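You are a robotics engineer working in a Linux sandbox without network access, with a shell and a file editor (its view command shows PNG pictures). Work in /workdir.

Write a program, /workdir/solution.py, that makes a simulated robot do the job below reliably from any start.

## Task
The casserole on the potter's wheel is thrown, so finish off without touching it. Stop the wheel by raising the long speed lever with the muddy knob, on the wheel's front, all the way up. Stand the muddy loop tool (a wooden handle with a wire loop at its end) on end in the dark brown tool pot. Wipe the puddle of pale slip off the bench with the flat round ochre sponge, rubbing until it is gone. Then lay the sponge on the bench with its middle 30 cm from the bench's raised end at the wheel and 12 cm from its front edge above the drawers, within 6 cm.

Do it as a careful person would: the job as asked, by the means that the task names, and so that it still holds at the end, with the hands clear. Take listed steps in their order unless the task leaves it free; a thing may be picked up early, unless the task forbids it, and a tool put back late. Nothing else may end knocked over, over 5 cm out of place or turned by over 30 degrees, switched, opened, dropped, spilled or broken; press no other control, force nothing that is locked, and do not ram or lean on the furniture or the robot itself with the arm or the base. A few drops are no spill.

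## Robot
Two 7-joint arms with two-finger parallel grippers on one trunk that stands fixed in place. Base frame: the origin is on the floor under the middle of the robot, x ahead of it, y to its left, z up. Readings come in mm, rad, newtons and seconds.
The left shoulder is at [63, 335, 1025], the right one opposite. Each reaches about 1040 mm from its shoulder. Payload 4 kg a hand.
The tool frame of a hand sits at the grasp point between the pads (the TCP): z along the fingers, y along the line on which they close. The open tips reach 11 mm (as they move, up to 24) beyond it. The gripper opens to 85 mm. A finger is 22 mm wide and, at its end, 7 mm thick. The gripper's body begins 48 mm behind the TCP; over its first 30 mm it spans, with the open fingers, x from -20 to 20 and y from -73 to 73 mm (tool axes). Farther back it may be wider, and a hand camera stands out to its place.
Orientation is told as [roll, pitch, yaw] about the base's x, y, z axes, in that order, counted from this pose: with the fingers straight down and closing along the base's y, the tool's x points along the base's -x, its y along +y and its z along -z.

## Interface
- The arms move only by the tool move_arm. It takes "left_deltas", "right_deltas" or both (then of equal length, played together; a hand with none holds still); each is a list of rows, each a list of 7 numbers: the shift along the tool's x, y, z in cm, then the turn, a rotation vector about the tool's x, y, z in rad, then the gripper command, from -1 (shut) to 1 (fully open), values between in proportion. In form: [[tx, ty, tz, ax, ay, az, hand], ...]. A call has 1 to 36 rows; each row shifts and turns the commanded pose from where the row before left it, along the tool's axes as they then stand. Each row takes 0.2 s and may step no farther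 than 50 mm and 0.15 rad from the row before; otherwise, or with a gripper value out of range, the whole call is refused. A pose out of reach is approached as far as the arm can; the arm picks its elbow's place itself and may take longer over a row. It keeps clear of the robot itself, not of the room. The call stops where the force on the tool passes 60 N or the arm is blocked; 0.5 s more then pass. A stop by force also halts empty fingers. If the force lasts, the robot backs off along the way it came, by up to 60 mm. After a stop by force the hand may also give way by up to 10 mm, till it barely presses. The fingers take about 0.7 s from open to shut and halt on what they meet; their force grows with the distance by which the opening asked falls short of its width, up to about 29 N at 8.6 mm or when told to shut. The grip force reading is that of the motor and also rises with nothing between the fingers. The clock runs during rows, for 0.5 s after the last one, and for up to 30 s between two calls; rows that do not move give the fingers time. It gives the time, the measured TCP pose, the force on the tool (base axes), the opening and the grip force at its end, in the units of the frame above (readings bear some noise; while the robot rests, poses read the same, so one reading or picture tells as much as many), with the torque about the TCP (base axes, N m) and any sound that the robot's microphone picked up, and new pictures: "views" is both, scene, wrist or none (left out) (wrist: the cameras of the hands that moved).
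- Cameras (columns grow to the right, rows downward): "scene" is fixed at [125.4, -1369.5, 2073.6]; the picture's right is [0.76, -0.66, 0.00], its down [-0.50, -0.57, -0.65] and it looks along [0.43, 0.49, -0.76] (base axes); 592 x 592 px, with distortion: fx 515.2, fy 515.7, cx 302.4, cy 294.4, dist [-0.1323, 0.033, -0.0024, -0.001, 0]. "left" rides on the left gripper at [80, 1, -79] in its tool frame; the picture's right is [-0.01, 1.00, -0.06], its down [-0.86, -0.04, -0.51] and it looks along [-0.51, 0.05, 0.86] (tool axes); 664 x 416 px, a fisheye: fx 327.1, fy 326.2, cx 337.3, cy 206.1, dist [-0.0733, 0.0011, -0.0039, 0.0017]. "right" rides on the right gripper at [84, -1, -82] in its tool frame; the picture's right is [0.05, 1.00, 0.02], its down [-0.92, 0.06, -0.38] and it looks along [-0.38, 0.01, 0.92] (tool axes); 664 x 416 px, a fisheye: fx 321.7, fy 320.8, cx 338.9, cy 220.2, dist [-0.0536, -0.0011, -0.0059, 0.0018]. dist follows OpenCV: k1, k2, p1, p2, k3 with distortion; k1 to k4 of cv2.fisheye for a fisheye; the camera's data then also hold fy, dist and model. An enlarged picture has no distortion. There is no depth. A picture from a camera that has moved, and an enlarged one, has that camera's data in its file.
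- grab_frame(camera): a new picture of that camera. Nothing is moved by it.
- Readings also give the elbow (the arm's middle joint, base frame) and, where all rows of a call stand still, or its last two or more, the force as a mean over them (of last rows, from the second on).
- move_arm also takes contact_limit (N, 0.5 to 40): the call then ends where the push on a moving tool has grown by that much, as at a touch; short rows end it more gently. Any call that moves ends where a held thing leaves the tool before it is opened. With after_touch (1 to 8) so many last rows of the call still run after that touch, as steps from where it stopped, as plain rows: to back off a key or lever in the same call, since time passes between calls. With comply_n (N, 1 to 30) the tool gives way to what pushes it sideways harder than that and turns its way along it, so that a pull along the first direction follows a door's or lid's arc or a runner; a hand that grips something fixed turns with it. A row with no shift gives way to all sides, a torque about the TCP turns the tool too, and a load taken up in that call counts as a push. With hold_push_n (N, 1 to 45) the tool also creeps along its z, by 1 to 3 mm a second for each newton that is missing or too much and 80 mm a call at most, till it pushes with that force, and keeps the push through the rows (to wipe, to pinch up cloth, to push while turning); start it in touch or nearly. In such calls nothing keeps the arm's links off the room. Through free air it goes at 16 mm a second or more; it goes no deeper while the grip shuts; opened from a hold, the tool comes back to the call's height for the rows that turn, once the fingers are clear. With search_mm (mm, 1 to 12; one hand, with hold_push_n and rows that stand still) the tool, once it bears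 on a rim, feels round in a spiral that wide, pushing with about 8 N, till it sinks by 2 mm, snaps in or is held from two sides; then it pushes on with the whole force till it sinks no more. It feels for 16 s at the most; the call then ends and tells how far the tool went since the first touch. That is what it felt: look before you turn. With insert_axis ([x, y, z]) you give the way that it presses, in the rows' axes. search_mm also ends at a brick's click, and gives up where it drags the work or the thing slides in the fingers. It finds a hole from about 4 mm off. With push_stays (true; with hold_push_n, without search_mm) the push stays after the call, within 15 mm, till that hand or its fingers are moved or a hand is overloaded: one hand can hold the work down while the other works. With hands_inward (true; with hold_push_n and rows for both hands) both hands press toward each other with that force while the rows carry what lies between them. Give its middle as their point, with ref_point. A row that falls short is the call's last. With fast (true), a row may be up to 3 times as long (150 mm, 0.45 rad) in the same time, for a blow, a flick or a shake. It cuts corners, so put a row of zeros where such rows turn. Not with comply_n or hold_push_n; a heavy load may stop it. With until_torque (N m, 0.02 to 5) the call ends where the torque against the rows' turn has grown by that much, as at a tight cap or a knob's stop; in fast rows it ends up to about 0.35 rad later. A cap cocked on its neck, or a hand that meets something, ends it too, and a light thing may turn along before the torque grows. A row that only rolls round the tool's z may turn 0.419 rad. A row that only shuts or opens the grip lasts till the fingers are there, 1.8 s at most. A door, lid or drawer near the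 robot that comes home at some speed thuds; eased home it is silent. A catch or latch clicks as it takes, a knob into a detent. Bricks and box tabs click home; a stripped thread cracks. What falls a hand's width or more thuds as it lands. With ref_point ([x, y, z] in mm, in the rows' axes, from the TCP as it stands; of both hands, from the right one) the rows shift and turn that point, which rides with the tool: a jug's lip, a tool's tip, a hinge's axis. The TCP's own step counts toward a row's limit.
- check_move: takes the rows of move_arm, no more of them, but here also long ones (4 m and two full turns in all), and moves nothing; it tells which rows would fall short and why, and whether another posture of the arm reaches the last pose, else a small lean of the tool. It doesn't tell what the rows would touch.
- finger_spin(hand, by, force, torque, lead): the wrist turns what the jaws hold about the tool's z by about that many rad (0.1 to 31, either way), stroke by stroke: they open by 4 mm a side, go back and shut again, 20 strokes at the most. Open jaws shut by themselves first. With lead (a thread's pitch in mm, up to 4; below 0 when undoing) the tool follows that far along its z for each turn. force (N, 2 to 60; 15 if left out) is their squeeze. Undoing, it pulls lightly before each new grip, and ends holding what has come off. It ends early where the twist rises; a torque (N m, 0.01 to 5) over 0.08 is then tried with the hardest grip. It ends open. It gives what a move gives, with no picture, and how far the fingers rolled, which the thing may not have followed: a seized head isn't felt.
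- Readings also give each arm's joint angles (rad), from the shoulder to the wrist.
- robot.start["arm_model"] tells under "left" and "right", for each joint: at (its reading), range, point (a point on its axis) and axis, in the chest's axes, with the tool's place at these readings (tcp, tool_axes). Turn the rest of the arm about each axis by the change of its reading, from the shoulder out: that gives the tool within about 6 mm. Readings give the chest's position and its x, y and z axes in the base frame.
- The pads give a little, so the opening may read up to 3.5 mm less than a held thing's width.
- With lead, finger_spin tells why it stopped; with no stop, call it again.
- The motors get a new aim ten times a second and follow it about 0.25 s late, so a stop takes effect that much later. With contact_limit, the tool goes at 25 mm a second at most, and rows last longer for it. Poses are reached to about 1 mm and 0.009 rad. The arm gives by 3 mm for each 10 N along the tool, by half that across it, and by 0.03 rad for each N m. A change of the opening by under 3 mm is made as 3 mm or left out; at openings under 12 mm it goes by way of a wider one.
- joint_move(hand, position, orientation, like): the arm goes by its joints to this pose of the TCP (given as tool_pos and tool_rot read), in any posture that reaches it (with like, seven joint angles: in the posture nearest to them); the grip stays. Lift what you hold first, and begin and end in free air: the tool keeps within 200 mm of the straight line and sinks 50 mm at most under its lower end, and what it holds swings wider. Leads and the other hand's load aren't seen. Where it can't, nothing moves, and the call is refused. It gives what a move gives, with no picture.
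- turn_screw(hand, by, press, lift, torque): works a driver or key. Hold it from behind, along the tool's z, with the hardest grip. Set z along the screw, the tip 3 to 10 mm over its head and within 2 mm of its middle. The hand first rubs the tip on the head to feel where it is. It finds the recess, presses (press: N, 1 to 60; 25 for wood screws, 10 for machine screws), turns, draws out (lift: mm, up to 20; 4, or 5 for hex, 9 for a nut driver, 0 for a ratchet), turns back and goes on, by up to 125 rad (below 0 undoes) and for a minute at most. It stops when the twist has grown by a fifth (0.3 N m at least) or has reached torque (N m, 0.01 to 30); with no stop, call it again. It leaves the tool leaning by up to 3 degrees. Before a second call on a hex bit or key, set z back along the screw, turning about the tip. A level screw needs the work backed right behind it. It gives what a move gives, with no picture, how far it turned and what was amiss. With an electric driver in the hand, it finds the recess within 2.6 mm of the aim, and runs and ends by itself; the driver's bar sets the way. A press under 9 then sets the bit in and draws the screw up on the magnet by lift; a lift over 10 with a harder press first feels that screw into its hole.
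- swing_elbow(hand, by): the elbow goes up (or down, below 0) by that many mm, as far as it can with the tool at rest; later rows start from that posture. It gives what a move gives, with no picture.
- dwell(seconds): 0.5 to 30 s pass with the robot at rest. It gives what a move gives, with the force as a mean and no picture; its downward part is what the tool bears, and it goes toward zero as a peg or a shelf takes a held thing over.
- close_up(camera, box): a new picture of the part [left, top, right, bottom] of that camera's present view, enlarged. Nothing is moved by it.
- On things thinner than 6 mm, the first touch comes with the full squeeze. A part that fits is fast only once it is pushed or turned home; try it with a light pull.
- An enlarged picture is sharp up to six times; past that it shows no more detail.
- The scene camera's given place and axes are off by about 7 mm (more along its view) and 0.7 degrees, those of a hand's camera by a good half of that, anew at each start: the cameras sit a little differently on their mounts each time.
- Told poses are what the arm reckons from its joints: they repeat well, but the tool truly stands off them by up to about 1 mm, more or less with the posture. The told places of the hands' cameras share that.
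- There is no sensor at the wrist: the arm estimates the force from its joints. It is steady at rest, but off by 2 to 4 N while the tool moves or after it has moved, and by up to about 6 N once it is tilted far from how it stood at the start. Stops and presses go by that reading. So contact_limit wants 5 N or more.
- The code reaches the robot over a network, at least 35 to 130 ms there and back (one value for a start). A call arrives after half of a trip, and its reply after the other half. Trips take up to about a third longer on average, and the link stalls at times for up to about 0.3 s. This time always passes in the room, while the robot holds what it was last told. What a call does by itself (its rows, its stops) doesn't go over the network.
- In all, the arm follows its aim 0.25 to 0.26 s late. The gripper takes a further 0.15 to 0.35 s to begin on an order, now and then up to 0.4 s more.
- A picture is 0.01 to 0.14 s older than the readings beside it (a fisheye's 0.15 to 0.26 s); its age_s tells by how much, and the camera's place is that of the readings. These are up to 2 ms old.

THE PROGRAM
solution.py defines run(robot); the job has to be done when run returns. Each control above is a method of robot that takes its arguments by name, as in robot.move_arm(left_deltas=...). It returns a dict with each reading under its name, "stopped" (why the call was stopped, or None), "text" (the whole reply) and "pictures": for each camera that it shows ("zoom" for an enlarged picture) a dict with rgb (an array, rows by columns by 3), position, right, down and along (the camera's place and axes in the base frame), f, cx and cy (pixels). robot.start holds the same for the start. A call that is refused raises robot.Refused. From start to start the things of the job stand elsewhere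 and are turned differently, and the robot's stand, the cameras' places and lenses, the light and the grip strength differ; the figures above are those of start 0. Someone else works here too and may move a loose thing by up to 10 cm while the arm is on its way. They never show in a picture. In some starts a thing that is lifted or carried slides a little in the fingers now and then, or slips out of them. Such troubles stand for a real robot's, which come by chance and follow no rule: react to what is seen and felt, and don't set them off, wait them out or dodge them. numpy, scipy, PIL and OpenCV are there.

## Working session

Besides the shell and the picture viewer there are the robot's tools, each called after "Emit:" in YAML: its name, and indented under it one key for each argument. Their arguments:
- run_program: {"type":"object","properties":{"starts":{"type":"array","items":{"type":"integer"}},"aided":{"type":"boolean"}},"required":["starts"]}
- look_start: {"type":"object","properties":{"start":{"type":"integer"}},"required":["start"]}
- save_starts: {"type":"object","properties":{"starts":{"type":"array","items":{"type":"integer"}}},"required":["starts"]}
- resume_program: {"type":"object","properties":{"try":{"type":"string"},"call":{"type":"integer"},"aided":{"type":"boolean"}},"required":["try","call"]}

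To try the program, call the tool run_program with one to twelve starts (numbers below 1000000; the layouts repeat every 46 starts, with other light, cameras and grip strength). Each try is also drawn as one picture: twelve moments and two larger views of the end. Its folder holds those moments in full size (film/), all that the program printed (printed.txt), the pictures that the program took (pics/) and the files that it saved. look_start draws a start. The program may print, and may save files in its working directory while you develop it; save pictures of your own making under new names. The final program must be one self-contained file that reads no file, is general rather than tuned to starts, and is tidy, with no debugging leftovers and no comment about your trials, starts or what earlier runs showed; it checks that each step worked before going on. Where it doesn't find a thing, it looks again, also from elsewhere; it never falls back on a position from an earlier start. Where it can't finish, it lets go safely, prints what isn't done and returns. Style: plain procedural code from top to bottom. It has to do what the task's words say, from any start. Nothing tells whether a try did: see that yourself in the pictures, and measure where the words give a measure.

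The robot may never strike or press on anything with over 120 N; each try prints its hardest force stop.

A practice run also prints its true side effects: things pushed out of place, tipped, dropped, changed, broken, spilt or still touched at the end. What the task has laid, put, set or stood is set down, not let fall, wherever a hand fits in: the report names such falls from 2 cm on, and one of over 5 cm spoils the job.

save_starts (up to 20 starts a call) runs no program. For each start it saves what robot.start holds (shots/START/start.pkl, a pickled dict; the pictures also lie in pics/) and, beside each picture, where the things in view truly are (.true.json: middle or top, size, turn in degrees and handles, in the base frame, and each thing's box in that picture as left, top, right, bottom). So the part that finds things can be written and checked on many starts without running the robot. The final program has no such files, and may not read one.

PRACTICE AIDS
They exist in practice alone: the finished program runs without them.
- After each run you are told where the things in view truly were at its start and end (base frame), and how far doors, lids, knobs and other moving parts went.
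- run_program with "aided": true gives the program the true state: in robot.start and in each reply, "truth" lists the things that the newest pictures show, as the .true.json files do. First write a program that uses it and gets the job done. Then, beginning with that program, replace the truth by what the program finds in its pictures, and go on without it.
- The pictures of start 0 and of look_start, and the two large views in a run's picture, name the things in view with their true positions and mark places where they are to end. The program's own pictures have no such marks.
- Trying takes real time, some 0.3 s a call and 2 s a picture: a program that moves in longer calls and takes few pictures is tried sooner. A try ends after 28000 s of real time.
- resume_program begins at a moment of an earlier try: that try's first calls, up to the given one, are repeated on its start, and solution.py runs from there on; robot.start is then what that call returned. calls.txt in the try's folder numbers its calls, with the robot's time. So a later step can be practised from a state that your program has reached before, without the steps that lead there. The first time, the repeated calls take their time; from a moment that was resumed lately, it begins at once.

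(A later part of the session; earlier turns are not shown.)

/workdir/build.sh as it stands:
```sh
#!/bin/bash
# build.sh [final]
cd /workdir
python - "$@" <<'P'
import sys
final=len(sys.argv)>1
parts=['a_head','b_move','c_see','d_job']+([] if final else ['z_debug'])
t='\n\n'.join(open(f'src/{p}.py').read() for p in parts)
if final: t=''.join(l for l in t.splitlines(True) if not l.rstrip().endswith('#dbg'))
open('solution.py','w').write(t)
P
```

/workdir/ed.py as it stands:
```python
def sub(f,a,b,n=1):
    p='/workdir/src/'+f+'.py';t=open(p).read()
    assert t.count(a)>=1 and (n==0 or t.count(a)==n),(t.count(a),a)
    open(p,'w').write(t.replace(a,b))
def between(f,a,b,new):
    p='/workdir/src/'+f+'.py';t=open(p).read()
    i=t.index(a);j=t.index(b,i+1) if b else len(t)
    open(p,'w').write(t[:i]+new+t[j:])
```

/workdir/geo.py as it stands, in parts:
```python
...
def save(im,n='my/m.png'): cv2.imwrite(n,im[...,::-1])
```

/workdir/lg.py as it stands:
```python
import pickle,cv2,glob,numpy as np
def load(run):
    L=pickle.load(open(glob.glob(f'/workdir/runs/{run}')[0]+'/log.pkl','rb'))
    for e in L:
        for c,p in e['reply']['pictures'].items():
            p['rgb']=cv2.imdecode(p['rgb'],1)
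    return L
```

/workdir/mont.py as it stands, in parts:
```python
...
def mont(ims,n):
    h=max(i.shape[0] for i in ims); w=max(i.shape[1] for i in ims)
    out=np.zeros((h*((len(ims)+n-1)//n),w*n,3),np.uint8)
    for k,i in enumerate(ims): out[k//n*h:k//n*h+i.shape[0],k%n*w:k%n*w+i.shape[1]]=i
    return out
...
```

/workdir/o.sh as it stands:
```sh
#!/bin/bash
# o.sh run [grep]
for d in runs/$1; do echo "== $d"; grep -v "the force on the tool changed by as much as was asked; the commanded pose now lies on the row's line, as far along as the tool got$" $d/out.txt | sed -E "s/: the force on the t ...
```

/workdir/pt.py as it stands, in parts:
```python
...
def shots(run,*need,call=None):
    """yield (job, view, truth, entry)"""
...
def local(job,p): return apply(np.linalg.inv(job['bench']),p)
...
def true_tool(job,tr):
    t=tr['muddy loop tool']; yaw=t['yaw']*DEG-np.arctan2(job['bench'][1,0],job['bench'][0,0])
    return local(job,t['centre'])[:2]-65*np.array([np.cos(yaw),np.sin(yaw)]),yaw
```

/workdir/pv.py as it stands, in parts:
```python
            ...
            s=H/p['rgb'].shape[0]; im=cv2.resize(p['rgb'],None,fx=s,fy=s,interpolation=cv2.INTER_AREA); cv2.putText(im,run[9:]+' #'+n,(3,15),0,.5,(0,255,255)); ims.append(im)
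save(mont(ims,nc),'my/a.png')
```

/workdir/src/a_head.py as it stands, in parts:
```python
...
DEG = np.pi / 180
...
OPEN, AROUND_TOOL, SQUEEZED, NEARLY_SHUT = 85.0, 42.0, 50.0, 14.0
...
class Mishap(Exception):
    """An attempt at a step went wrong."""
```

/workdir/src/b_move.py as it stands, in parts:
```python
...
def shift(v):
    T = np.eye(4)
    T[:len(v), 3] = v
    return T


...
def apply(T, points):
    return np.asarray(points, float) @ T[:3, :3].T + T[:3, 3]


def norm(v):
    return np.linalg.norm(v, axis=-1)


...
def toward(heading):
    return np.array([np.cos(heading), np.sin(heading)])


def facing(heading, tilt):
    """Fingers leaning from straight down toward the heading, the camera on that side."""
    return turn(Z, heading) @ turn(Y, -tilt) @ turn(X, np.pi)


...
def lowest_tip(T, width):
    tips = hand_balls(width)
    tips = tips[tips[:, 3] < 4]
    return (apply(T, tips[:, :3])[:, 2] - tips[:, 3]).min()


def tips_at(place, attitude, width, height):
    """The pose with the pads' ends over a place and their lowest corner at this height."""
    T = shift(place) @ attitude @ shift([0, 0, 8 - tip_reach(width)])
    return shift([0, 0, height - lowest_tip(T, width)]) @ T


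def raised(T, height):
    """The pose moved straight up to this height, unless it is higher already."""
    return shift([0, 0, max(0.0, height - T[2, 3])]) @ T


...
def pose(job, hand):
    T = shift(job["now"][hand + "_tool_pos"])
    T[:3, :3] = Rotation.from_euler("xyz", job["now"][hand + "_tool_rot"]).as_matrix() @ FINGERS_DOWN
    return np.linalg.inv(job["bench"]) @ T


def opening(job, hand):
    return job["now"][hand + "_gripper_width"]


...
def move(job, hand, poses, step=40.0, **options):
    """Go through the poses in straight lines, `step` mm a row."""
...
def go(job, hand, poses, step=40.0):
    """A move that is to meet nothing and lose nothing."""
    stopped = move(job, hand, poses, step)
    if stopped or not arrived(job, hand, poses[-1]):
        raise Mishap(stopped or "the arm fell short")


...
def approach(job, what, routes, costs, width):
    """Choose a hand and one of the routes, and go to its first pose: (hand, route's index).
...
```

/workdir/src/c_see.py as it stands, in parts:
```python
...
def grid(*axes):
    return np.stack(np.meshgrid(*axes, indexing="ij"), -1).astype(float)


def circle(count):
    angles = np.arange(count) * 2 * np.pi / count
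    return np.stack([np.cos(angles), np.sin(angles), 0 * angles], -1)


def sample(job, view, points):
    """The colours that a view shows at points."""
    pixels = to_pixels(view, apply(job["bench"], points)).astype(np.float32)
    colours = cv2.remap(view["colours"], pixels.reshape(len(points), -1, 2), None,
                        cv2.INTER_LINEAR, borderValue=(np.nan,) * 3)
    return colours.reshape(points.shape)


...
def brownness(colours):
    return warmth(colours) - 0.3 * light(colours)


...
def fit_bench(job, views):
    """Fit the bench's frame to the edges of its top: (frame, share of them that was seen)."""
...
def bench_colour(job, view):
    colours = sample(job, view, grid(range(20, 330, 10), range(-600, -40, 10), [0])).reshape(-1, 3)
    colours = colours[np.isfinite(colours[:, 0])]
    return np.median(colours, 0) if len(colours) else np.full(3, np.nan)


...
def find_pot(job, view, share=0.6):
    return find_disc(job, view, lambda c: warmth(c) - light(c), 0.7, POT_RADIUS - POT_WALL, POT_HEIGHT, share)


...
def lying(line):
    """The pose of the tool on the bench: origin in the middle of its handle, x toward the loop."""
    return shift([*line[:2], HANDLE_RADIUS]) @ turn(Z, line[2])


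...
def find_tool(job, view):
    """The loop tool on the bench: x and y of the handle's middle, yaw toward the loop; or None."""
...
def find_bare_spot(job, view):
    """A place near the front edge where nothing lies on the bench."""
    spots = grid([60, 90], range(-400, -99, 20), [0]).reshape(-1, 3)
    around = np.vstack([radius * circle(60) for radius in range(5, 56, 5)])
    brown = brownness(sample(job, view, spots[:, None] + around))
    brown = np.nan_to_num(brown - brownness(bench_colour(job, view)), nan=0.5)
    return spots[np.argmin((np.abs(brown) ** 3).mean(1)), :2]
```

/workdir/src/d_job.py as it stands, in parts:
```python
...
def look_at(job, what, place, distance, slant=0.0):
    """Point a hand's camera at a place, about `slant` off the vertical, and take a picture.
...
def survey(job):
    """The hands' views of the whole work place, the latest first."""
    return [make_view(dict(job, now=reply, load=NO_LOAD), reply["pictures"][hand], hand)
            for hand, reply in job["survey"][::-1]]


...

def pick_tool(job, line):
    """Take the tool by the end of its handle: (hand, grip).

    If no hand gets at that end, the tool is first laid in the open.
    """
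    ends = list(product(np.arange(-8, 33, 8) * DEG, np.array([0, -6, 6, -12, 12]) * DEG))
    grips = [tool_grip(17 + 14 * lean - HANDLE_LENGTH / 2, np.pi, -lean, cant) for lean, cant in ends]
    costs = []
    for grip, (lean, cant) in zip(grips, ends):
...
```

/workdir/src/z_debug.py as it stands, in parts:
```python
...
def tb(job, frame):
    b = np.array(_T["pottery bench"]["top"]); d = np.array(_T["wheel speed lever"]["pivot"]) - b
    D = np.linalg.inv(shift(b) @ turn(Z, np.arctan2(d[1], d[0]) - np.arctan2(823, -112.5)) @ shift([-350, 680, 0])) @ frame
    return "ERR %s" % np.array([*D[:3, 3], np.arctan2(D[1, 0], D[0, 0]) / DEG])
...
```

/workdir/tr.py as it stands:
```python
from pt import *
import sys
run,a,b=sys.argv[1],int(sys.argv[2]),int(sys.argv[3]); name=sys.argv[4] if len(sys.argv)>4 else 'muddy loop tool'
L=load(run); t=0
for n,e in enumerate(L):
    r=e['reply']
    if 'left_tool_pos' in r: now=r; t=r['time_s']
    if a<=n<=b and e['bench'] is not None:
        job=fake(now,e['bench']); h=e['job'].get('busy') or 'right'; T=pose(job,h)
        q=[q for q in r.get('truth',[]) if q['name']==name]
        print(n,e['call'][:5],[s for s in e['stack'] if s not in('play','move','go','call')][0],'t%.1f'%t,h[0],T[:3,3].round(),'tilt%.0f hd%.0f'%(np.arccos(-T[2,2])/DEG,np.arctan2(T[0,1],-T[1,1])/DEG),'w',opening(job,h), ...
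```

Emit:
run_program:
  starts: [64,27,10,22,11,1,29,15]
  aided: true

```text
start 64: the program ran to its end; ended at 275 s after 191 calls; force stops 0; side effects: none; picture: runs/015_start64/film.png
truly, at the start (base frame, mm): wheel speed lever middle [864.0, 231.0, 534.0], turned to 20.0 degrees (shut 0.0, open 30.0); muddy loop tool middle [747.0, -287.0, 714.0], turned -83.0 degrees; brown tool pot middle [880.0, -344.0, 764.0], turned 179.0 degrees; muddy round sponge middle [960.0, -28.0, 718.0]; pottery bench top [1039.0, -621.0, 707.0], turned -85.0 degrees
truly, at the end (base frame, mm): wheel speed lever middle [865.0, 226.0, 548.0], turned to 0.0 degrees (shut 0.0, open 30.0); muddy loop tool middle [745.0, -346.0, 714.0], turned -82.0 degrees; brown tool pot middle [880.0, -344.0, 764.0], turned 179.0 degrees; muddy round sponge middle [960.0, -28.0, 718.0]; pottery bench top [1039.0, -621.0, 707.0], turned -85.0 degrees
truly, parts that move: wheel speed lever turns from 0 (shut) to 30 (open) degrees: 20 at the start, -0 to 20 on the way, 0 at the end; wheel head turns from 0 (shut) to 360 (open) degrees: 21803.6 at the start, 21803.6 to 29291.8 on the way, 29291.8 at the end; wheel power switch turns from 0 (shut) to 24 (open) degrees: 24 at the start, 24 to 24 on the way, 24 at the end; wheel reverse switch turns from 0 (shut) to 24 (open) degrees: -0 at the start, -0 to -0 on the way, -0 at the end; calliper leg turns from 0 (shut) to 70 (open) degrees: 0 at the start, 0 to 0 on the way, 0 at the end; top bench drawer slides from 0 (shut) to 360 (open) mm: 0 at the start, 0 to 0 on the way, 0 at the end; banding wheel top turns from 0 (shut) to 360 (open) degrees: -0 at the start, -0 to -0 on the way, -0 at the end; middle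 bench drawer slides from 0 (shut) to 360 (open) mm: 0 at the start, 0 to 0 on the way, 0 at the end
The attempt failed: the loop tool has moved
The attempt failed: the loop tool has moved
The attempt failed: the loop tool has moved
The attempt failed: the loop tool has moved
The attempt failed: the loop tool has moved
The attempt failed: the loop tool has moved
The attempt failed: the loop tool has moved
The attempt failed: the loop tool has moved
Not done: stand the loop tool in the pot; wipe up the slip and lay the sponge at its place

start 27: the program ran to its end; ended at 212 s after 108 calls; force stops 0; side effects: none; picture: runs/015_start27/film.png
truly, at the start (base frame, mm): wheel speed lever middle [884.0, 229.0, 541.0], turned to 20.0 degrees (shut 0.0, open 30.0); muddy loop tool middle [667.0, -217.0, 721.0], turned 77.0 degrees; brown tool pot middle [792.0, -387.0, 771.0], turned -120.0 degrees; muddy round sponge middle [926.0, -44.0, 725.0]; pottery bench top [885.0, -641.0, 714.0], turned -96.0 degrees
truly, at the end (base frame, mm): wheel speed lever middle [883.0, 223.0, 555.0], turned to 0.0 degrees (shut 0.0, open 30.0); muddy loop tool middle [804.0, -374.0, 783.0], turned -135.0 degrees; brown tool pot middle [792.0, -387.0, 771.0], turned -120.0 degrees; muddy round sponge middle [689.0, -240.0, 725.0]; pottery bench top [885.0, -641.0, 714.0], turned -96.0 degrees
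truly, parts that move: wheel speed lever turns from 0 (shut) to 30 (open) degrees: 20 at the start, -0 to 20 on the way, 0 at the end; wheel head turns from 0 (shut) to 360 (open) degrees: 21707.5 at the start, 21707.5 to 28618.4 on the way, 28618.4 at the end; wheel power switch turns from 0 (shut) to 24 (open) degrees: 24 at the start, 24 to 24 on the way, 24 at the end; wheel reverse switch turns from 0 (shut) to 24 (open) degrees: -0 at the start, -0 to -0 on the way, -0 at the end; calliper leg turns from 0 (shut) to 70 (open) degrees: 0 at the start, 0 to 0 on the way, 0 at the end; top bench drawer slides from 0 (shut) to 360 (open) mm: 0 at the start, 0 to 0 on the way, 0 at the end; middle bench drawer slides from 0 (shut) to 360 (open) mm: 0 at the start, 0 to 0 on the way, 0 at the end; banding wheel top turns from 0 (shut) to 360 (open) degrees: -0 at the start, -0 to -0 on the way, -0 at the end
Done.

start 10: the program ran to its end; ended at 216 s after 120 calls; force stops 0; side effects: none; picture: runs/015_start10/film.png
truly, at the start (base frame, mm): wheel speed lever middle [872.0, 247.0, 546.0], turned to 20.0 degrees (shut 0.0, open 30.0); muddy loop tool middle [616.0, -346.0, 726.0], turned -145.0 degrees; brown tool pot middle [788.0, -349.0, 777.0], turned -100.0 degrees; muddy round sponge middle [927.0, -23.0, 731.0]; pottery bench top [914.0, -622.0, 719.0], turned -93.0 degrees
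truly, at the end (base frame, mm): wheel speed lever middle [871.0, 242.0, 560.0], turned to 0.0 degrees (shut 0.0, open 30.0); muddy loop tool middle [786.0, -347.0, 781.0], turned -167.0 degrees; brown tool pot middle [788.0, -349.0, 777.0], turned -100.0 degrees; muddy round sponge middle [704.0, -224.0, 730.0]; pottery bench top [914.0, -622.0, 719.0], turned -93.0 degrees
truly, parts that move: wheel speed lever turns from 0 (shut) to 30 (open) degrees: 20 at the start, -0 to 20 on the way, 0 at the end; wheel head turns from 0 (shut) to 360 (open) degrees: 21209.2 at the start, 21209.2 to 29324 on the way, 29324 at the end; wheel power switch turns from 0 (shut) to 24 (open) degrees: 24 at the start, 24 to 24 on the way, 24 at the end; wheel reverse switch turns from 0 (shut) to 24 (open) degrees: -0 at the start, -0 to -0 on the way, -0 at the end; calliper leg turns from 0 (shut) to 70 (open) degrees: 0 at the start, 0 to 0 on the way, 0 at the end; top bench drawer slides from 0 (shut) to 360 (open) mm: 0 at the start, 0 to 0 on the way, 0 at the end; banding wheel top turns from 0 (shut) to 360 (open) degrees: -0 at the start, -0 to -0 on the way, -0 at the end; middle bench drawer slides from 0 (shut) to 360 (open) mm: 0 at the start, 0 to 0 on the way, 0 at the end
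Done.

start 22: the program ran to its end; ended at 204 s after 111 calls; force stops 0; side effects: none; picture: runs/015_start22/film.png
truly, at the start (base frame, mm): wheel speed lever middle [822.0, 237.0, 547.0], turned to 20.0 degrees (shut 0.0, open 30.0); muddy loop tool middle [559.0, -206.0, 727.0], turned -85.0 degrees; brown tool pot middle [749.0, -280.0, 777.0], turned 9.0 degrees; muddy round sponge middle [867.0, -36.0, 731.0]; pottery bench top [833.0, -633.0, 720.0], turned -95.0 degrees
truly, at the end (base frame, mm): wheel speed lever middle [821.0, 231.0, 561.0], turned to 0.0 degrees (shut 0.0, open 30.0); muddy loop tool middle [763.0, -269.0, 789.0], turned -144.0 degrees; brown tool pot middle [749.0, -280.0, 777.0], turned 9.0 degrees; muddy round sponge middle [639.0, -233.0, 731.0]; pottery bench top [833.0, -633.0, 720.0], turned -95.0 degrees
truly, parts that move: wheel speed lever turns from 0 (shut) to 30 (open) degrees: 20 at the start, -0 to 20 on the way, 0 at the end; wheel head turns from 0 (shut) to 360 (open) degrees: 22546.9 at the start, 22546.9 to 30182.9 on the way, 30182.9 at the end; wheel power switch turns from 0 (shut) to 24 (open) degrees: 24 at the start, 24 to 24 on the way, 24 at the end; wheel reverse switch turns from 0 (shut) to 24 (open) degrees: -0 at the start, -0 to -0 on the way, -0 at the end; calliper leg turns from 0 (shut) to 70 (open) degrees: 0 at the start, 0 to 0 on the way, 0 at the end; top bench drawer slides from 0 (shut) to 360 (open) mm: 0 at the start, 0 to 0 on the way, 0 at the end; banding wheel top turns from 0 (shut) to 360 (open) degrees: -0 at the start, -0 to -0 on the way, -0 at the end; middle bench drawer slides from 0 (shut) to 360 (open) mm: 0 at the start, 0 to 0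 on the way, 0 at the end
Done.

start 11: the program ran to its end; ended at 241 s after 141 calls; force stops 0; side effects: none; picture: runs/015_start11/film.png
truly, at the start (base frame, mm): wheel speed lever middle [773.0, 322.0, 552.0], turned to 20.0 degrees (shut 0.0, open 30.0); muddy loop tool middle [650.0, -202.0, 732.0], turned 82.0 degrees; brown tool pot middle [807.0, -254.0, 782.0], turned 142.0 degrees; muddy round sponge middle [867.0, 62.0, 736.0]; pottery bench top [940.0, -532.0, 725.0], turned -85.0 degrees
truly, at the end (base frame, mm): wheel speed lever middle [774.0, 316.0, 566.0], turned to 0.0 degrees (shut 0.0, open 30.0); muddy loop tool middle [816.0, -240.0, 794.0], turned -125.0 degrees; brown tool pot middle [807.0, -254.0, 782.0], turned 142.0 degrees; muddy round sponge middle [685.0, -175.0, 736.0]; pottery bench top [940.0, -532.0, 725.0], turned -85.0 degrees
truly, parts that move: wheel speed lever turns from 0 (shut) to 30 (open) degrees: 20 at the start, -0 to 20 on the way, 0 at the end; wheel head turns from 0 (shut) to 360 (open) degrees: 23186 at the start, 23186 to 29900 on the way, 29900 at the end; wheel power switch turns from 0 (shut) to 24 (open) degrees: 24 at the start, 24 to 24 on the way, 24 at the end; wheel reverse switch turns from 0 (shut) to 24 (open) degrees: -0 at the start, -0 to -0 on the way, -0 at the end; calliper leg turns from 0 (shut) to 70 (open) degrees: 0 at the start, 0 to 0 on the way, 0 at the end; top bench drawer slides from 0 (shut) to 360 (open) mm: 0 at the start, 0 to 0 on the way, 0 at the end; banding wheel top turns from 0 (shut) to 360 (open) degrees: -0 at the start, -0 to -0 on the way, -0 at the end; middle bench drawer slides from 0 (shut) to 360 (open) mm: 0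 at the start, 0 to 0 on the way, 0 at the end
The attempt failed: stopped in row 2 (right hand): the held thing left the tool; the commanded pose is now the measured one
Done.

start 1: the program ran to its end; ended at 229 s after 112 calls; force stops 0; side effects: none; picture: runs/015_start1/film.png
truly, at the start (base frame, mm): wheel speed lever middle [519.0, 156.0, 533.0], turned to 20.0 degrees (shut 0.0, open 30.0); muddy loop tool middle [362.0, -283.0, 713.0], turned 14.0 degrees; brown tool pot middle [436.0, -464.0, 763.0], turned 16.0 degrees; muddy round sponge middle [585.0, -112.0, 717.0]; pottery bench top [595.0, -710.0, 706.0], turned -91.0 degrees; middle-sized clay ball middle [625.0, -340.0, 737.0]; pointed wooden rib middle [644.0, -177.0, 709.0], turned -91.0 degrees; plaster block middle [714.0, -238.0, 723.0], turned -80.0 degrees; wet clay dab middle [553.0, -41.0, 719.0]
truly, at the end (base frame, mm): wheel speed lever middle [519.0, 151.0, 547.0], turned to 0.0 degrees (shut 0.0, open 30.0); muddy loop tool middle [444.0, -479.0, 775.0], turned 124.0 degrees; brown tool pot middle [436.0, -464.0, 763.0], turned 16.0 degrees; muddy round sponge middle [373.0, -325.0, 717.0]; pottery bench top [595.0, -710.0, 706.0], turned -91.0 degrees
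truly, parts that move: wheel speed lever turns from 0 (shut) to 30 (open) degrees: 20 at the start, -0 to 20 on the way, 0 at the end; wheel head turns from 0 (shut) to 360 (open) degrees: 24010.9 at the start, 24010.9 to 30696.7 on the way, 30696.7 at the end; wheel power switch turns from 0 (shut) to 24 (open) degrees: 24 at the start, 24 to 24 on the way, 24 at the end; wheel reverse switch turns from 0 (shut) to 24 (open) degrees: -0 at the start, -0 to -0 on the way, -0 at the end; calliper leg turns from 0 (shut) to 70 (open) degrees: 0 at the start, 0 to 0 on the way, 0 at the end; top bench drawer slides from 0 (shut) to 360 (open) mm: 0 at the start, 0 to 0 on the way, 0 at the end; middle bench drawer slides from 0 (shut) to 360 (open) mm: 0 at the start, 0 to 0 on the way, 0 at the end; banding wheel top turns from 0 (shut) to 360 (open) degrees: -0 at the start, -0 to -0 on the way, -0 at the end
Done.

start 29: the program ran to its end; ended at 225 s after 118 calls; force stops 0; side effects: none; picture: runs/015_start29/film.png
truly, at the start (base frame, mm): wheel speed lever middle [563.0, 166.0, 548.0], turned to 20.0 degrees (shut 0.0, open 30.0); muddy loop tool middle [331.0, -270.0, 728.0], turned 159.0 degrees; brown tool pot middle [478.0, -387.0, 778.0], turned -146.0 degrees; muddy round sponge middle [614.0, -105.0, 732.0]; pottery bench top [592.0, -703.0, 721.0], turned -94.0 degrees; middle-sized clay ball middle [642.0, -336.0, 752.0]; pointed wooden rib middle [670.0, -173.0, 724.0], turned -94.0 degrees; plaster block middle [724.0, -231.0, 738.0], turned -94.0 degrees; wet clay dab middle [587.0, -33.0, 734.0]; small clay lump middle [727.0, -157.0, 734.0]; small clay ball middle [757.0, -370.0, 749.0]
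truly, at the end (base frame, mm): wheel speed lever middle [563.0, 160.0, 562.0], turned to 0.0 degrees (shut 0.0, open 30.0); muddy loop tool middle [483.0, -402.0, 790.0], turned 107.0 degrees; brown tool pot middle [478.0, -387.0, 778.0], turned -146.0 degrees; muddy round sponge middle [390.0, -312.0, 732.0]; pottery bench top [592.0, -703.0, 721.0], turned -94.0 degrees
truly, parts that move: wheel speed lever turns from 0 (shut) to 30 (open) degrees: 20 at the start, -0 to 20 on the way, 0 at the end; wheel head turns from 0 (shut) to 360 (open) degrees: 22740.2 at the start, 22740.2 to 29663.1 on the way, 29663.1 at the end; wheel power switch turns from 0 (shut) to 24 (open) degrees: 24 at the start, 24 to 24 on the way, 24 at the end; wheel reverse switch turns from 0 (shut) to 24 (open) degrees: -0 at the start, -0 to -0 on the way, -0 at the end; calliper leg turns from 0 (shut) to 70 (open) degrees: 0 at the start, 0 to 0 on the way, 0 at the end; top bench drawer slides from 0 (shut) to 360 (open) mm: 0 at the start, 0 to 0 on the way, 0 at the end; middle bench drawer slides from 0 (shut) to 360 (open) mm: 0 at the start, 0 to 0 on the way, 0 at the end; banding wheel top turns from 0 (shut) to 360 (open) degrees: -0 at the start, -0 to -0 on the way, -0 at the end
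Done.

start 15: the program ran to its end; ended at 221 s after 112 calls; force stops 0; side effects: none; picture: runs/015_start15/film.png
truly, at the start (base frame, mm): wheel speed lever middle [566.0, 148.0, 536.0], turned to 20.0 degrees (shut 0.0, open 30.0); muddy loop tool middle [369.0, -402.0, 716.0], turned -125.0 degrees; brown tool pot middle [545.0, -463.0, 766.0], turned -83.0 degrees; muddy round sponge middle [646.0, -116.0, 720.0]; pottery bench top [687.0, -713.0, 708.0], turned -88.0 degrees; wet clay dab middle [610.0, -47.0, 721.0]
truly, at the end (base frame, mm): wheel speed lever middle [566.0, 143.0, 549.0], turned to 0.0 degrees (shut 0.0, open 30.0); muddy loop tool middle [540.0, -450.0, 777.0], turned -72.0 degrees; brown tool pot middle [545.0, -463.0, 766.0], turned -83.0 degrees; muddy round sponge middle [444.0, -335.0, 720.0]; pottery bench top [687.0, -713.0, 708.0], turned -88.0 degrees
truly, parts that move: wheel speed lever turns from 0 (shut) to 30 (open) degrees: 20 at the start, -0 to 20 on the way, 0 at the end; wheel head turns from 0 (shut) to 360 (open) degrees: 23111.6 at the start, 23111.6 to 30094.8 on the way, 30094.8 at the end; wheel power switch turns from 0 (shut) to 24 (open) degrees: 24 at the start, 24 to 24 on the way, 24 at the end; wheel reverse switch turns from 0 (shut) to 24 (open) degrees: -0 at the start, -0 to -0 on the way, -0 at the end; calliper leg turns from 0 (shut) to 70 (open) degrees: 0 at the start, 0 to 0 on the way, 0 at the end; top bench drawer slides from 0 (shut) to 360 (open) mm: 0 at the start, 0 to 0 on the way, 0 at the end; banding wheel top turns from 0 (shut) to 360 (open) degrees: -0 at the start, -0 to -0 on the way, -0 at the end; middle bench drawer slides from 0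 (shut) to 360 (open) mm: 0 at the start, 0 to 0 on the way, 0 at the end
Done.
```

```bash
cd /workdir && ./o.sh '015_start64' "stays|^tool" 110 | head -24; ./o.sh '015*' "sponge grip|rubbed|left [1-9]" 90 | sed 's/tilt None//' | tr '\n' ' ' | sed 's/== runs/\n/g'; echo; grep -h "stays" runs/015_start{27,10,22,11,1,29,15}/out.txt | cut -c9-36 | tr -s ' ' | paste - - - ; python - <<'E'
from pt import *
ims=[]
for job,view,tr,e in list(shots('015_start64','pick_tool'))[:6]:
    im=view['rgb'].copy(); im=cv2.resize(im,None,fx=.7,fy=.7,interpolation=cv2.INTER_AREA); cv2.putText(im,f"#{e['n']}",(3,15),0,.5,(0,255,255)); ims.append(im)
save(mont(ims,3),'my/a.png')
E
```

```text
== runs/015_start64
tool [93.3 -360.3 4.8] ERR [-1.1 -0.5 -15.2] -1.0
tool grip right 20 [24. 0.]
 stays [-77 69 66 68 35 -12] ERR [-1.1 -0.5 -15.2] -1.0
 stays not [-44 63 55 69 -4 -29] ERR [-1.1 -0.5 -15.2] -1.0
tool [93.2 -360.3 4.8] ERR [-1. -0.3 -15.2] -1.0
tool grip right 20 [24. 0.]
 stays not [-75 66 60 66 17 -36] ERR [-1. -0.3 -15.2] -1.0
tool [93.1 -360. 4.8] ERR [-0.8 -0.1 -15.2] -0.6
tool grip right 20 [24. 0.]
 stays not [-77 69 60 66 27 -31] ERR [-0.8 -0.1 -15.2] -0.6
tool [93.1 -360. 4.8] ERR [-0.8 -0.3 -15.2] -1.0
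tool grip right 25 [32. 0.]
 stays [-61 66 38 67 11 -10] ERR [-0.8 -0.3 -15.2] -1.0
 stays not [16 57 60 59 -13 -19] ERR [-0.8 -0.3 -15.2] -1.0
tool [93.5 -360. 4.8] ERR [-0.8 -0.6 -15.2] -0.8
tool grip right 20 [24. 0.]
 stays not [-78 70 65 68 33 -18] ERR [-0.8 -0.6 -15.2] -0.8
tool [92.4 -360.1 4.8] ERR [-0.8 0.6 -15.2] -0.4
tool grip right 20 [24. 0.]
 stays not [-76 66 64 68 26 -27] ERR [-0.8 0.6 -15.2] -0.4
tool [93.2 -360. 4.8] ERR [-0.8 -0.3 -15.2] -0.8
tool grip right 20 [24. 0.]
 stays not [-77 69 65 65 34 -26] ERR [-0.8 -0.3 -15.2] -0.8

/015_start1  approach the loop tool left 2.6 tool grip left 20 [24. 0.]  approach the middle of the bench left 1.5  approach the pot left 2.0 sponge grip right [10. 12.] 0.0 [327.9 -83.3] [55 59] ERR [-0.2 0.5]  rubbed [-0.3, -0.9, -1.6] SPG [20.3 0.3 13.3]  f 4.6 
/015_start10 sponge grip right [10. 42.] 0.0 [327.6 -83.3] [62 64] ERR [0.2 -0.6]  rubbed [0.1, -2.4, 2.7] SPG [13.5 2.1 22.7]  f 4.8 
/015_start11  approach the lever left 1.1 sponge grip right [20. 36.] 0.0 [328.6 -81.7] [32 41] ERR [-0.3 0.8]  rubbed [-0.6, -4.7, 0.4] SPG [20.9 5.4 27.2]  f 5.0 
/015_start15 sponge grip right [10. 12.] 0.0 [328.2 -84.7] [58 61] ERR [2.3 0.9]  rubbed [0.3, -2.3, 2.7] SPG [21.1 0.4 10.7]  f 5.0 
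/015_start22  approach the lever left 1.1 sponge grip right [10. 30.] 0.0 [325.6 -83.3] [58 61] ERR [1. -0.2]  rubbed [-1.4, -3.2, 2.4] SPG [16.8 0.7 19.2]  f 5.8 
/015_start27 sponge grip right [10. 42.] 0.0 [329.6 -83.7] [73 76] ERR [2.4 1. ]  rubbed [-1.5, -3.0, 2.8] SPG [11.4 1. 22.4]  f 5.6 
/015_start29 sponge grip right [20. 12.] 0.0 [327.5 -83. ] [60 64] ERR [1.3 -0.2]  rubbed [0.2, 0.2, 1.4] SPG [24.8 2.6 13.5]  f 4.5  slip left 32 unseen 0 [[163.0, -132.0], [163.0, -128.0]]  rubbed [0.6, -1.4, 3.0] SPG [24.8 2.2 14.1]  f 5.0 
/015_start64  approach the lever left 1.1 
[-75 76 77 74 80 57] ER	[-78 86 80 74 67 60] ER	[-61 86 76 71 50 51] ER
[-61 80 79 74 74 54] ER	[-40 40 71 74 74 60] ER	[-50 52 75 73 70 67] ER
[-74 81 74 77 77 71] ER	[-48 82 77 78 72 75] ER	[-43 84 74 69 71 73] ER
[-64 78 72 77 80 69] ER	[-77 85 80 81 70 74] ER	[-79 85 77 74 68 73] ER
[-72 83 81 78 79 69] ER	[-73 87 82 79 66 71] ER	[-64 88 80 75 68 71] ER
[-45 78 81 72 75 63] ER	[-77 77 82 74 67 66] ER	[-42 70 80 73 68 71] ER
[-64 69 56 62 74 69] ER	[-67 68 71 66 68 67] ER	[-65 56 75 72 62 64] ER
[-60 83 77 68 67 58] ER	[-59 71 70 65 58 64] ER	[-60 69 61 53 50 53] ER
```

View /workdir/my/a.png

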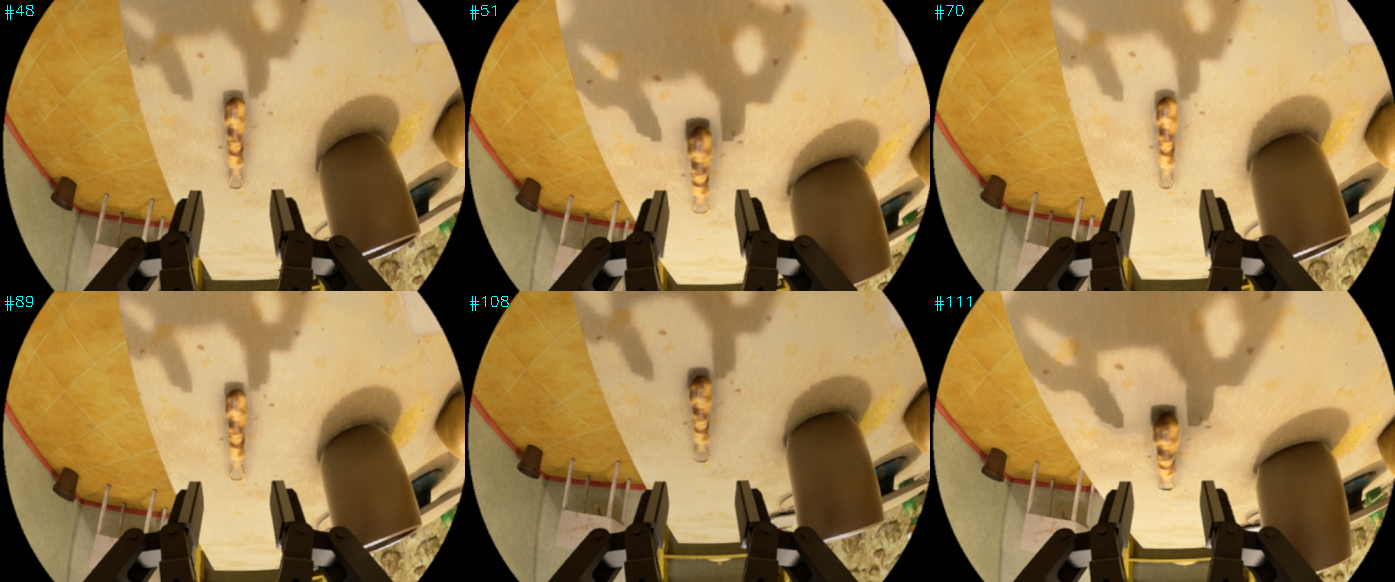

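```bash
cd /workdir && ./o.sh '015_start64' | head -14; python tr.py 015_start64 22 33; grep -h "^bench 1" runs/01[1-5]*/out.txt | tr -s ' ' | cut -c15- | tr '\n' ' '; grep -h "^lever" runs/01[1-5]*/out.txt | tr -s ' ' | sed 's/.*\] \[/[/; s/ERR.*//' | cut -d']' -f1 | awk '{printf "%s ", $NF}'
```

```text
== runs/015_start64
bench 1.0 ERR [-9.2 0.6 8. 0.5]
 approach the lever left 1.1
lever left [45. -10.] [255.5 142.4 -194.5] 11.29 ERR [7.7 1.6 -4.5] now 20.0
 push stopped in row 18 (left hand) [-1.9, 2.7, -2.9]
 lever after 31.65 ERR [7.7 1.6 -4.5] now 0.0
 approach the bench right 0.8
 approach the bench right 0.5
 touch [90. -400.] stopped in row 14 (right hand) 6.81 [0.4, -0.1, 0.8]
 touch [90. -400.] stopped in row 8 (right hand) 6.66 [2.5, 0.2, 2.2]
bench felt 1.0 ERR [-14.5 4.4 14.7 0.6]
 approach the pot right 0.4
 seek the pot [228. -384.3 115. ] right [226. -398. 115.] [0 58]
 ochre in pot 21
22 move_ approach t48.4 r [ 137. -270.  299.] tilt16 hd-0 w 85.0 0.0 F [-1.7, 0.4, 1.6] [  98. -321.   -1.] 1 
23 dwell picture t49.5 r [ 137. -270.  299.] tilt16 hd-0 w 85.0 0.0 F [-1.0, 1.1, 1.0] [  98. -321.   -1.] 1 
24 grab_ picture t49.5 r [ 137. -270.  299.] tilt16 hd-0 w 85.0 0.0 F [-1.0, 1.1, 1.0] [  98. -321.   -1.] 1 
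25 move_ approach t52.3 r [  90. -399.  170.] tilt0 hd-30 w 85.0 0.1 F [-0.1, 0.9, 1.0] [  98. -321.   -1.] 1 
26 move_ feel_bench t54.1 r [  90. -401.   43.] tilt0 hd-30 w 42.0 0.1 F [0.5, -0.6, -0.9] [  91. -369.   -1.] 1 
27 move_ feel_bench t57.5 r [  91. -400.   29.] tilt0 hd-30 w 42.0 0.3 F [0.4, -0.1, 0.8] [  90. -380.   -1.] 4 STOP
28 move_ feel_bench t58.3 r [  90. -401.   34.] tilt0 hd-30 w 42.0 0.1 F [0.3, -1.2, -1.3] [  90. -380.   -1.] 1 
29 move_ feel_bench t60.5 r [  90. -400.   29.] tilt0 hd-30 w 42.0 0.4 F [2.5, 0.2, 2.2] [  90. -380.   -1.] 3 STOP
30 move_ feel_bench t61.3 r [  89. -401.   34.] tilt0 hd-30 w 42.0 0.1 F [0.4, -0.3, -0.8] [  90. -380.   -1.] 1 
31 move_ feel_bench t63.2 r [  90. -399.  171.] tilt0 hd-30 w 84.7 0.0 F [-0.5, 0.9, 1.4] [  90. -380.   -1.] 1 
32 move_ approach t66.4 r [ 148. -385.  252.] tilt26 hd-0 w 84.7 0.1 F [0.5, 0.8, -0.6] [  94. -384.   -8.] 1 
33 dwell picture t67.5 r [ 148. -384.  252.] tilt26 hd0 w 84.7 0.1 F [0.6, 0.7, -0.7] [  94. -384.   -8.] 1 
[-1.1 -2.6 9. -0. ] [-3.9 -2.3 8. 0.3] [ 0.1 1.5 2. -0. ] [-1.1 -2.2 9. -0.1] [-2. -1.1 2. 0.1] [-3. 8.2 -4. 0.2] [-3.3 -3.2 6. 0.5] [-0.3 -2. -3. -0. ] [-8.5 1.8 9. 0.5] [-2.1 0.7 0. -0. ] [-3. -1.6 2. 0.2] [-4.2 10.7 4. 0. ] [ 1.5 -0.9 -6. -0.2] [-9.2 0.6 8. 0.5] [ 1.7 -1.7 9. -0.1] [ 2.4 6.4 -4. -0.1] [ 1.8 5.9 -10. -0.1] [ 0.2 3.8 7. -0.3] [ 3.4 0.9 -5. 0. ] [-0.8 1.8 1. -0.2] [-1. 5.4 -6. 0. ] [-9.2 0.6 8. 0.5] -188.9 -189.3 -183.2 -188.1 -181.3 -180.4 -188.1 -185.1 -190.2 -178.2 -170.5 -191.9 -177.3 -184. -176.6 -194.5 
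```

```bash
cd /workdir && python - <<'E'
from ed import *
between('c_see','def find_bare_spot',None,'''def find_bare_spot(job, view, used):
    """A place near the front edge where nothing lies on the bench, apart from those used."""
    spots = grid([60, 85, 110], range(-480, -79, 20), [0]).reshape(-1, 3)
    around = np.vstack([radius * circle(60) for radius in range(5, 51, 5)])
    brown = brownness(sample(job, view, spots[:, None] + around))
    brown = np.nan_to_num(brown - brownness(bench_colour(job, view)), nan=0.5)
    clutter = (np.abs(brown) ** 3).mean(1) + sum(norm(spots[:, :2] - spot) < 100 for spot in used)
    return spots[np.argmin(clutter), :2]
''')
between('d_job','def feel_bench','# ------','''def touch_bench(job, spot):
    """The height at which the finger tips meet something at this spot."""
    choices = list(product(np.arange(-90, 91, 15) * DEG, np.array([0, 10, 20, 30]) * DEG))
    lows = [tips_at(spot, facing(*choice), AROUND_TOOL, 20) for choice in choices]
    routes = [[raised(T, 170), T] for T in lows]
    hand, index = approach(job, "the bench", routes, [3 * tilt for _, tilt in choices], AROUND_TOOL)
    high, low = routes[index]
    job["width"][hand] = AROUND_TOOL
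    go(job, hand, [low], 25)
    touched = move(job, hand, [shift(-42 * Z) @ low], 1.5, contact_limit=7)
    height = lowest_tip(pose(job, hand), opening(job, hand))
    print("  touch", spot, touched, height, job["now"][hand + "_contact_force"])  #dbg
    move(job, hand, [low])
    job["width"][hand] = OPEN
    go(job, hand, [high])
    if not touched:
        raise Mishap("the bench was not felt")
    return height


def feel_bench(job):
    """Touch the bench till the two lowest spots agree on its height, and fit its frame anew."""
    view = look_at(job, "the bench", np.array([190, -270, 0]), 400)
    views = [view] + survey(job)
    sightings = (find_pot(job, view) for view in views)
    job["pot"] = next((pot for pot in sightings if pot is not None), None)
    spots, heights = [], []
    while len(heights) < 2 or heights[1] - heights[0] > 1.5 + 0.5 * job["attempt"]:
        if len(spots) == 4:
            raise Mishap("the touches on the bench do not agree")
        spots.append(find_bare_spot(job, view, spots))
        heights = sorted(heights + [touch_bench(job, spots[-1])])
    job["bench"] = job["bench"] @ shift(np.mean(heights[:2]) * Z)
    job["bench"], _ = fit_bench(job, views)
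    job["overview"] = view
    print("bench felt", _, tb(job, job["bench"]))  #dbg


''')
E
python - <<'E'
from pt import *
for run in [r[5:] for r in sorted(glob.glob('runs/01[125]*'))]:
    for job,view,tr,e in shots(run,'feel_bench'):
        used=[]; p,yaw=true_tool(job,tr); line=p+np.outer(np.arange(0,130,5),toward(yaw)); pot=local(job,tr['brown tool pot']['centre'])[:2]
        for k in range(4): used.append(find_bare_spot(job,view,used))
        print(run[9:],' '.join('%s t%d p%d'%(u.astype(int),norm(line-u).min(),norm(pot-u)) for u in used))
E
```

```text
17 [  85 -280] t72 p152 [  60 -420] t61 p150 [ 110 -120] t224 p272 [  85 -280] t72 p152
30 [  60 -340] t69 p203 [  60 -440] t128 p236 [  60 -240] t21 p217 [ 110 -120] t129 p251
0 [  60 -260] t60 p189 [ 110 -100] t199 p298 [  60 -400] t10 p145 [  60 -260] t60 p189
17 [  85 -280] t72 p152 [  60 -420] t61 p150 [ 110 -120] t224 p272 [  85 -280] t72 p152
18 [ 110 -100] t156 p308 [ 110 -200] t58 p217 [  60 -380] t32 p158 [ 110 -480] t101 p141
2 [  60 -260] t55 p232 [  60 -360] t86 p199 [ 110 -120] t144 p299 [ 110 -480] t111 p179
24 [  60 -260] t65 p219 [  60 -400] t63 p198 [ 110 -120] t181 p281 [  60 -260] t65 p219
4 [  60 -260] t57 p215 [  60 -420] t52 p178 [ 110 -120] t146 p293 [  60 -260] t57 p215
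1 [ 110 -320] t60 p139 [  60 -420] t145 p127 [  60 -200] t68 p268 [ 110 -100] t151 p345
10 [  85 -280] t101 p182 [ 110 -120] t262 p310 [ 110 -380] t22 p104 [ 110 -480] t91 p117
11 [  60 -260] t43 p223 [ 110 -120] t148 p301 [ 110 -400] t36 p131 [  60 -260] t43 p223
15 [ 110 -260] t55 p196 [ 110 -360] t54 p124 [  60 -460] t75 p159 [ 110 -120] t189 p323
22 [ 110 -280] t72 p135 [  60 -380] t41 p178 [ 110 -120] t128 p249 [  60 -480] t140 p224
27 [  60 -400] t57 p174 [  60 -220] t35 p276 [ 110 -120] t102 p339 [  60 -400] t57 p174
29 [  60 -380] t106 p152 [ 110 -220] t60 p184 [ 110 -480] t193 p148 [ 110 -120] t156 p273
64 [  60 -380] t32 p158 [ 110 -200] t58 p217 [ 110 -100] t156 p308 [ 110 -480] t101 p141
```

```bash
cd /workdir && python - <<'E'
from ed import *
sub('d_job','''    spots, heights = [], []
''','''    line = find_tool(job, view)
    used, heights = [] if line is None else [apply(lying(line), 25 * X)[:2]], []
''')
sub('d_job','''        if len(spots) == 4:''','''        if len(heights) == 4:''')
sub('d_job','''        spots.append(find_bare_spot(job, view, spots))
        heights = sorted(heights + [touch_bench(job, spots[-1])])
''','''        used.append(find_bare_spot(job, view, used))
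        heights = sorted(heights + [touch_bench(job, used[-1])])
''')
sub('c_see','< 100 for spot in used','< 110 for spot in used')
E
./build.sh
```

```text
(no output)
```

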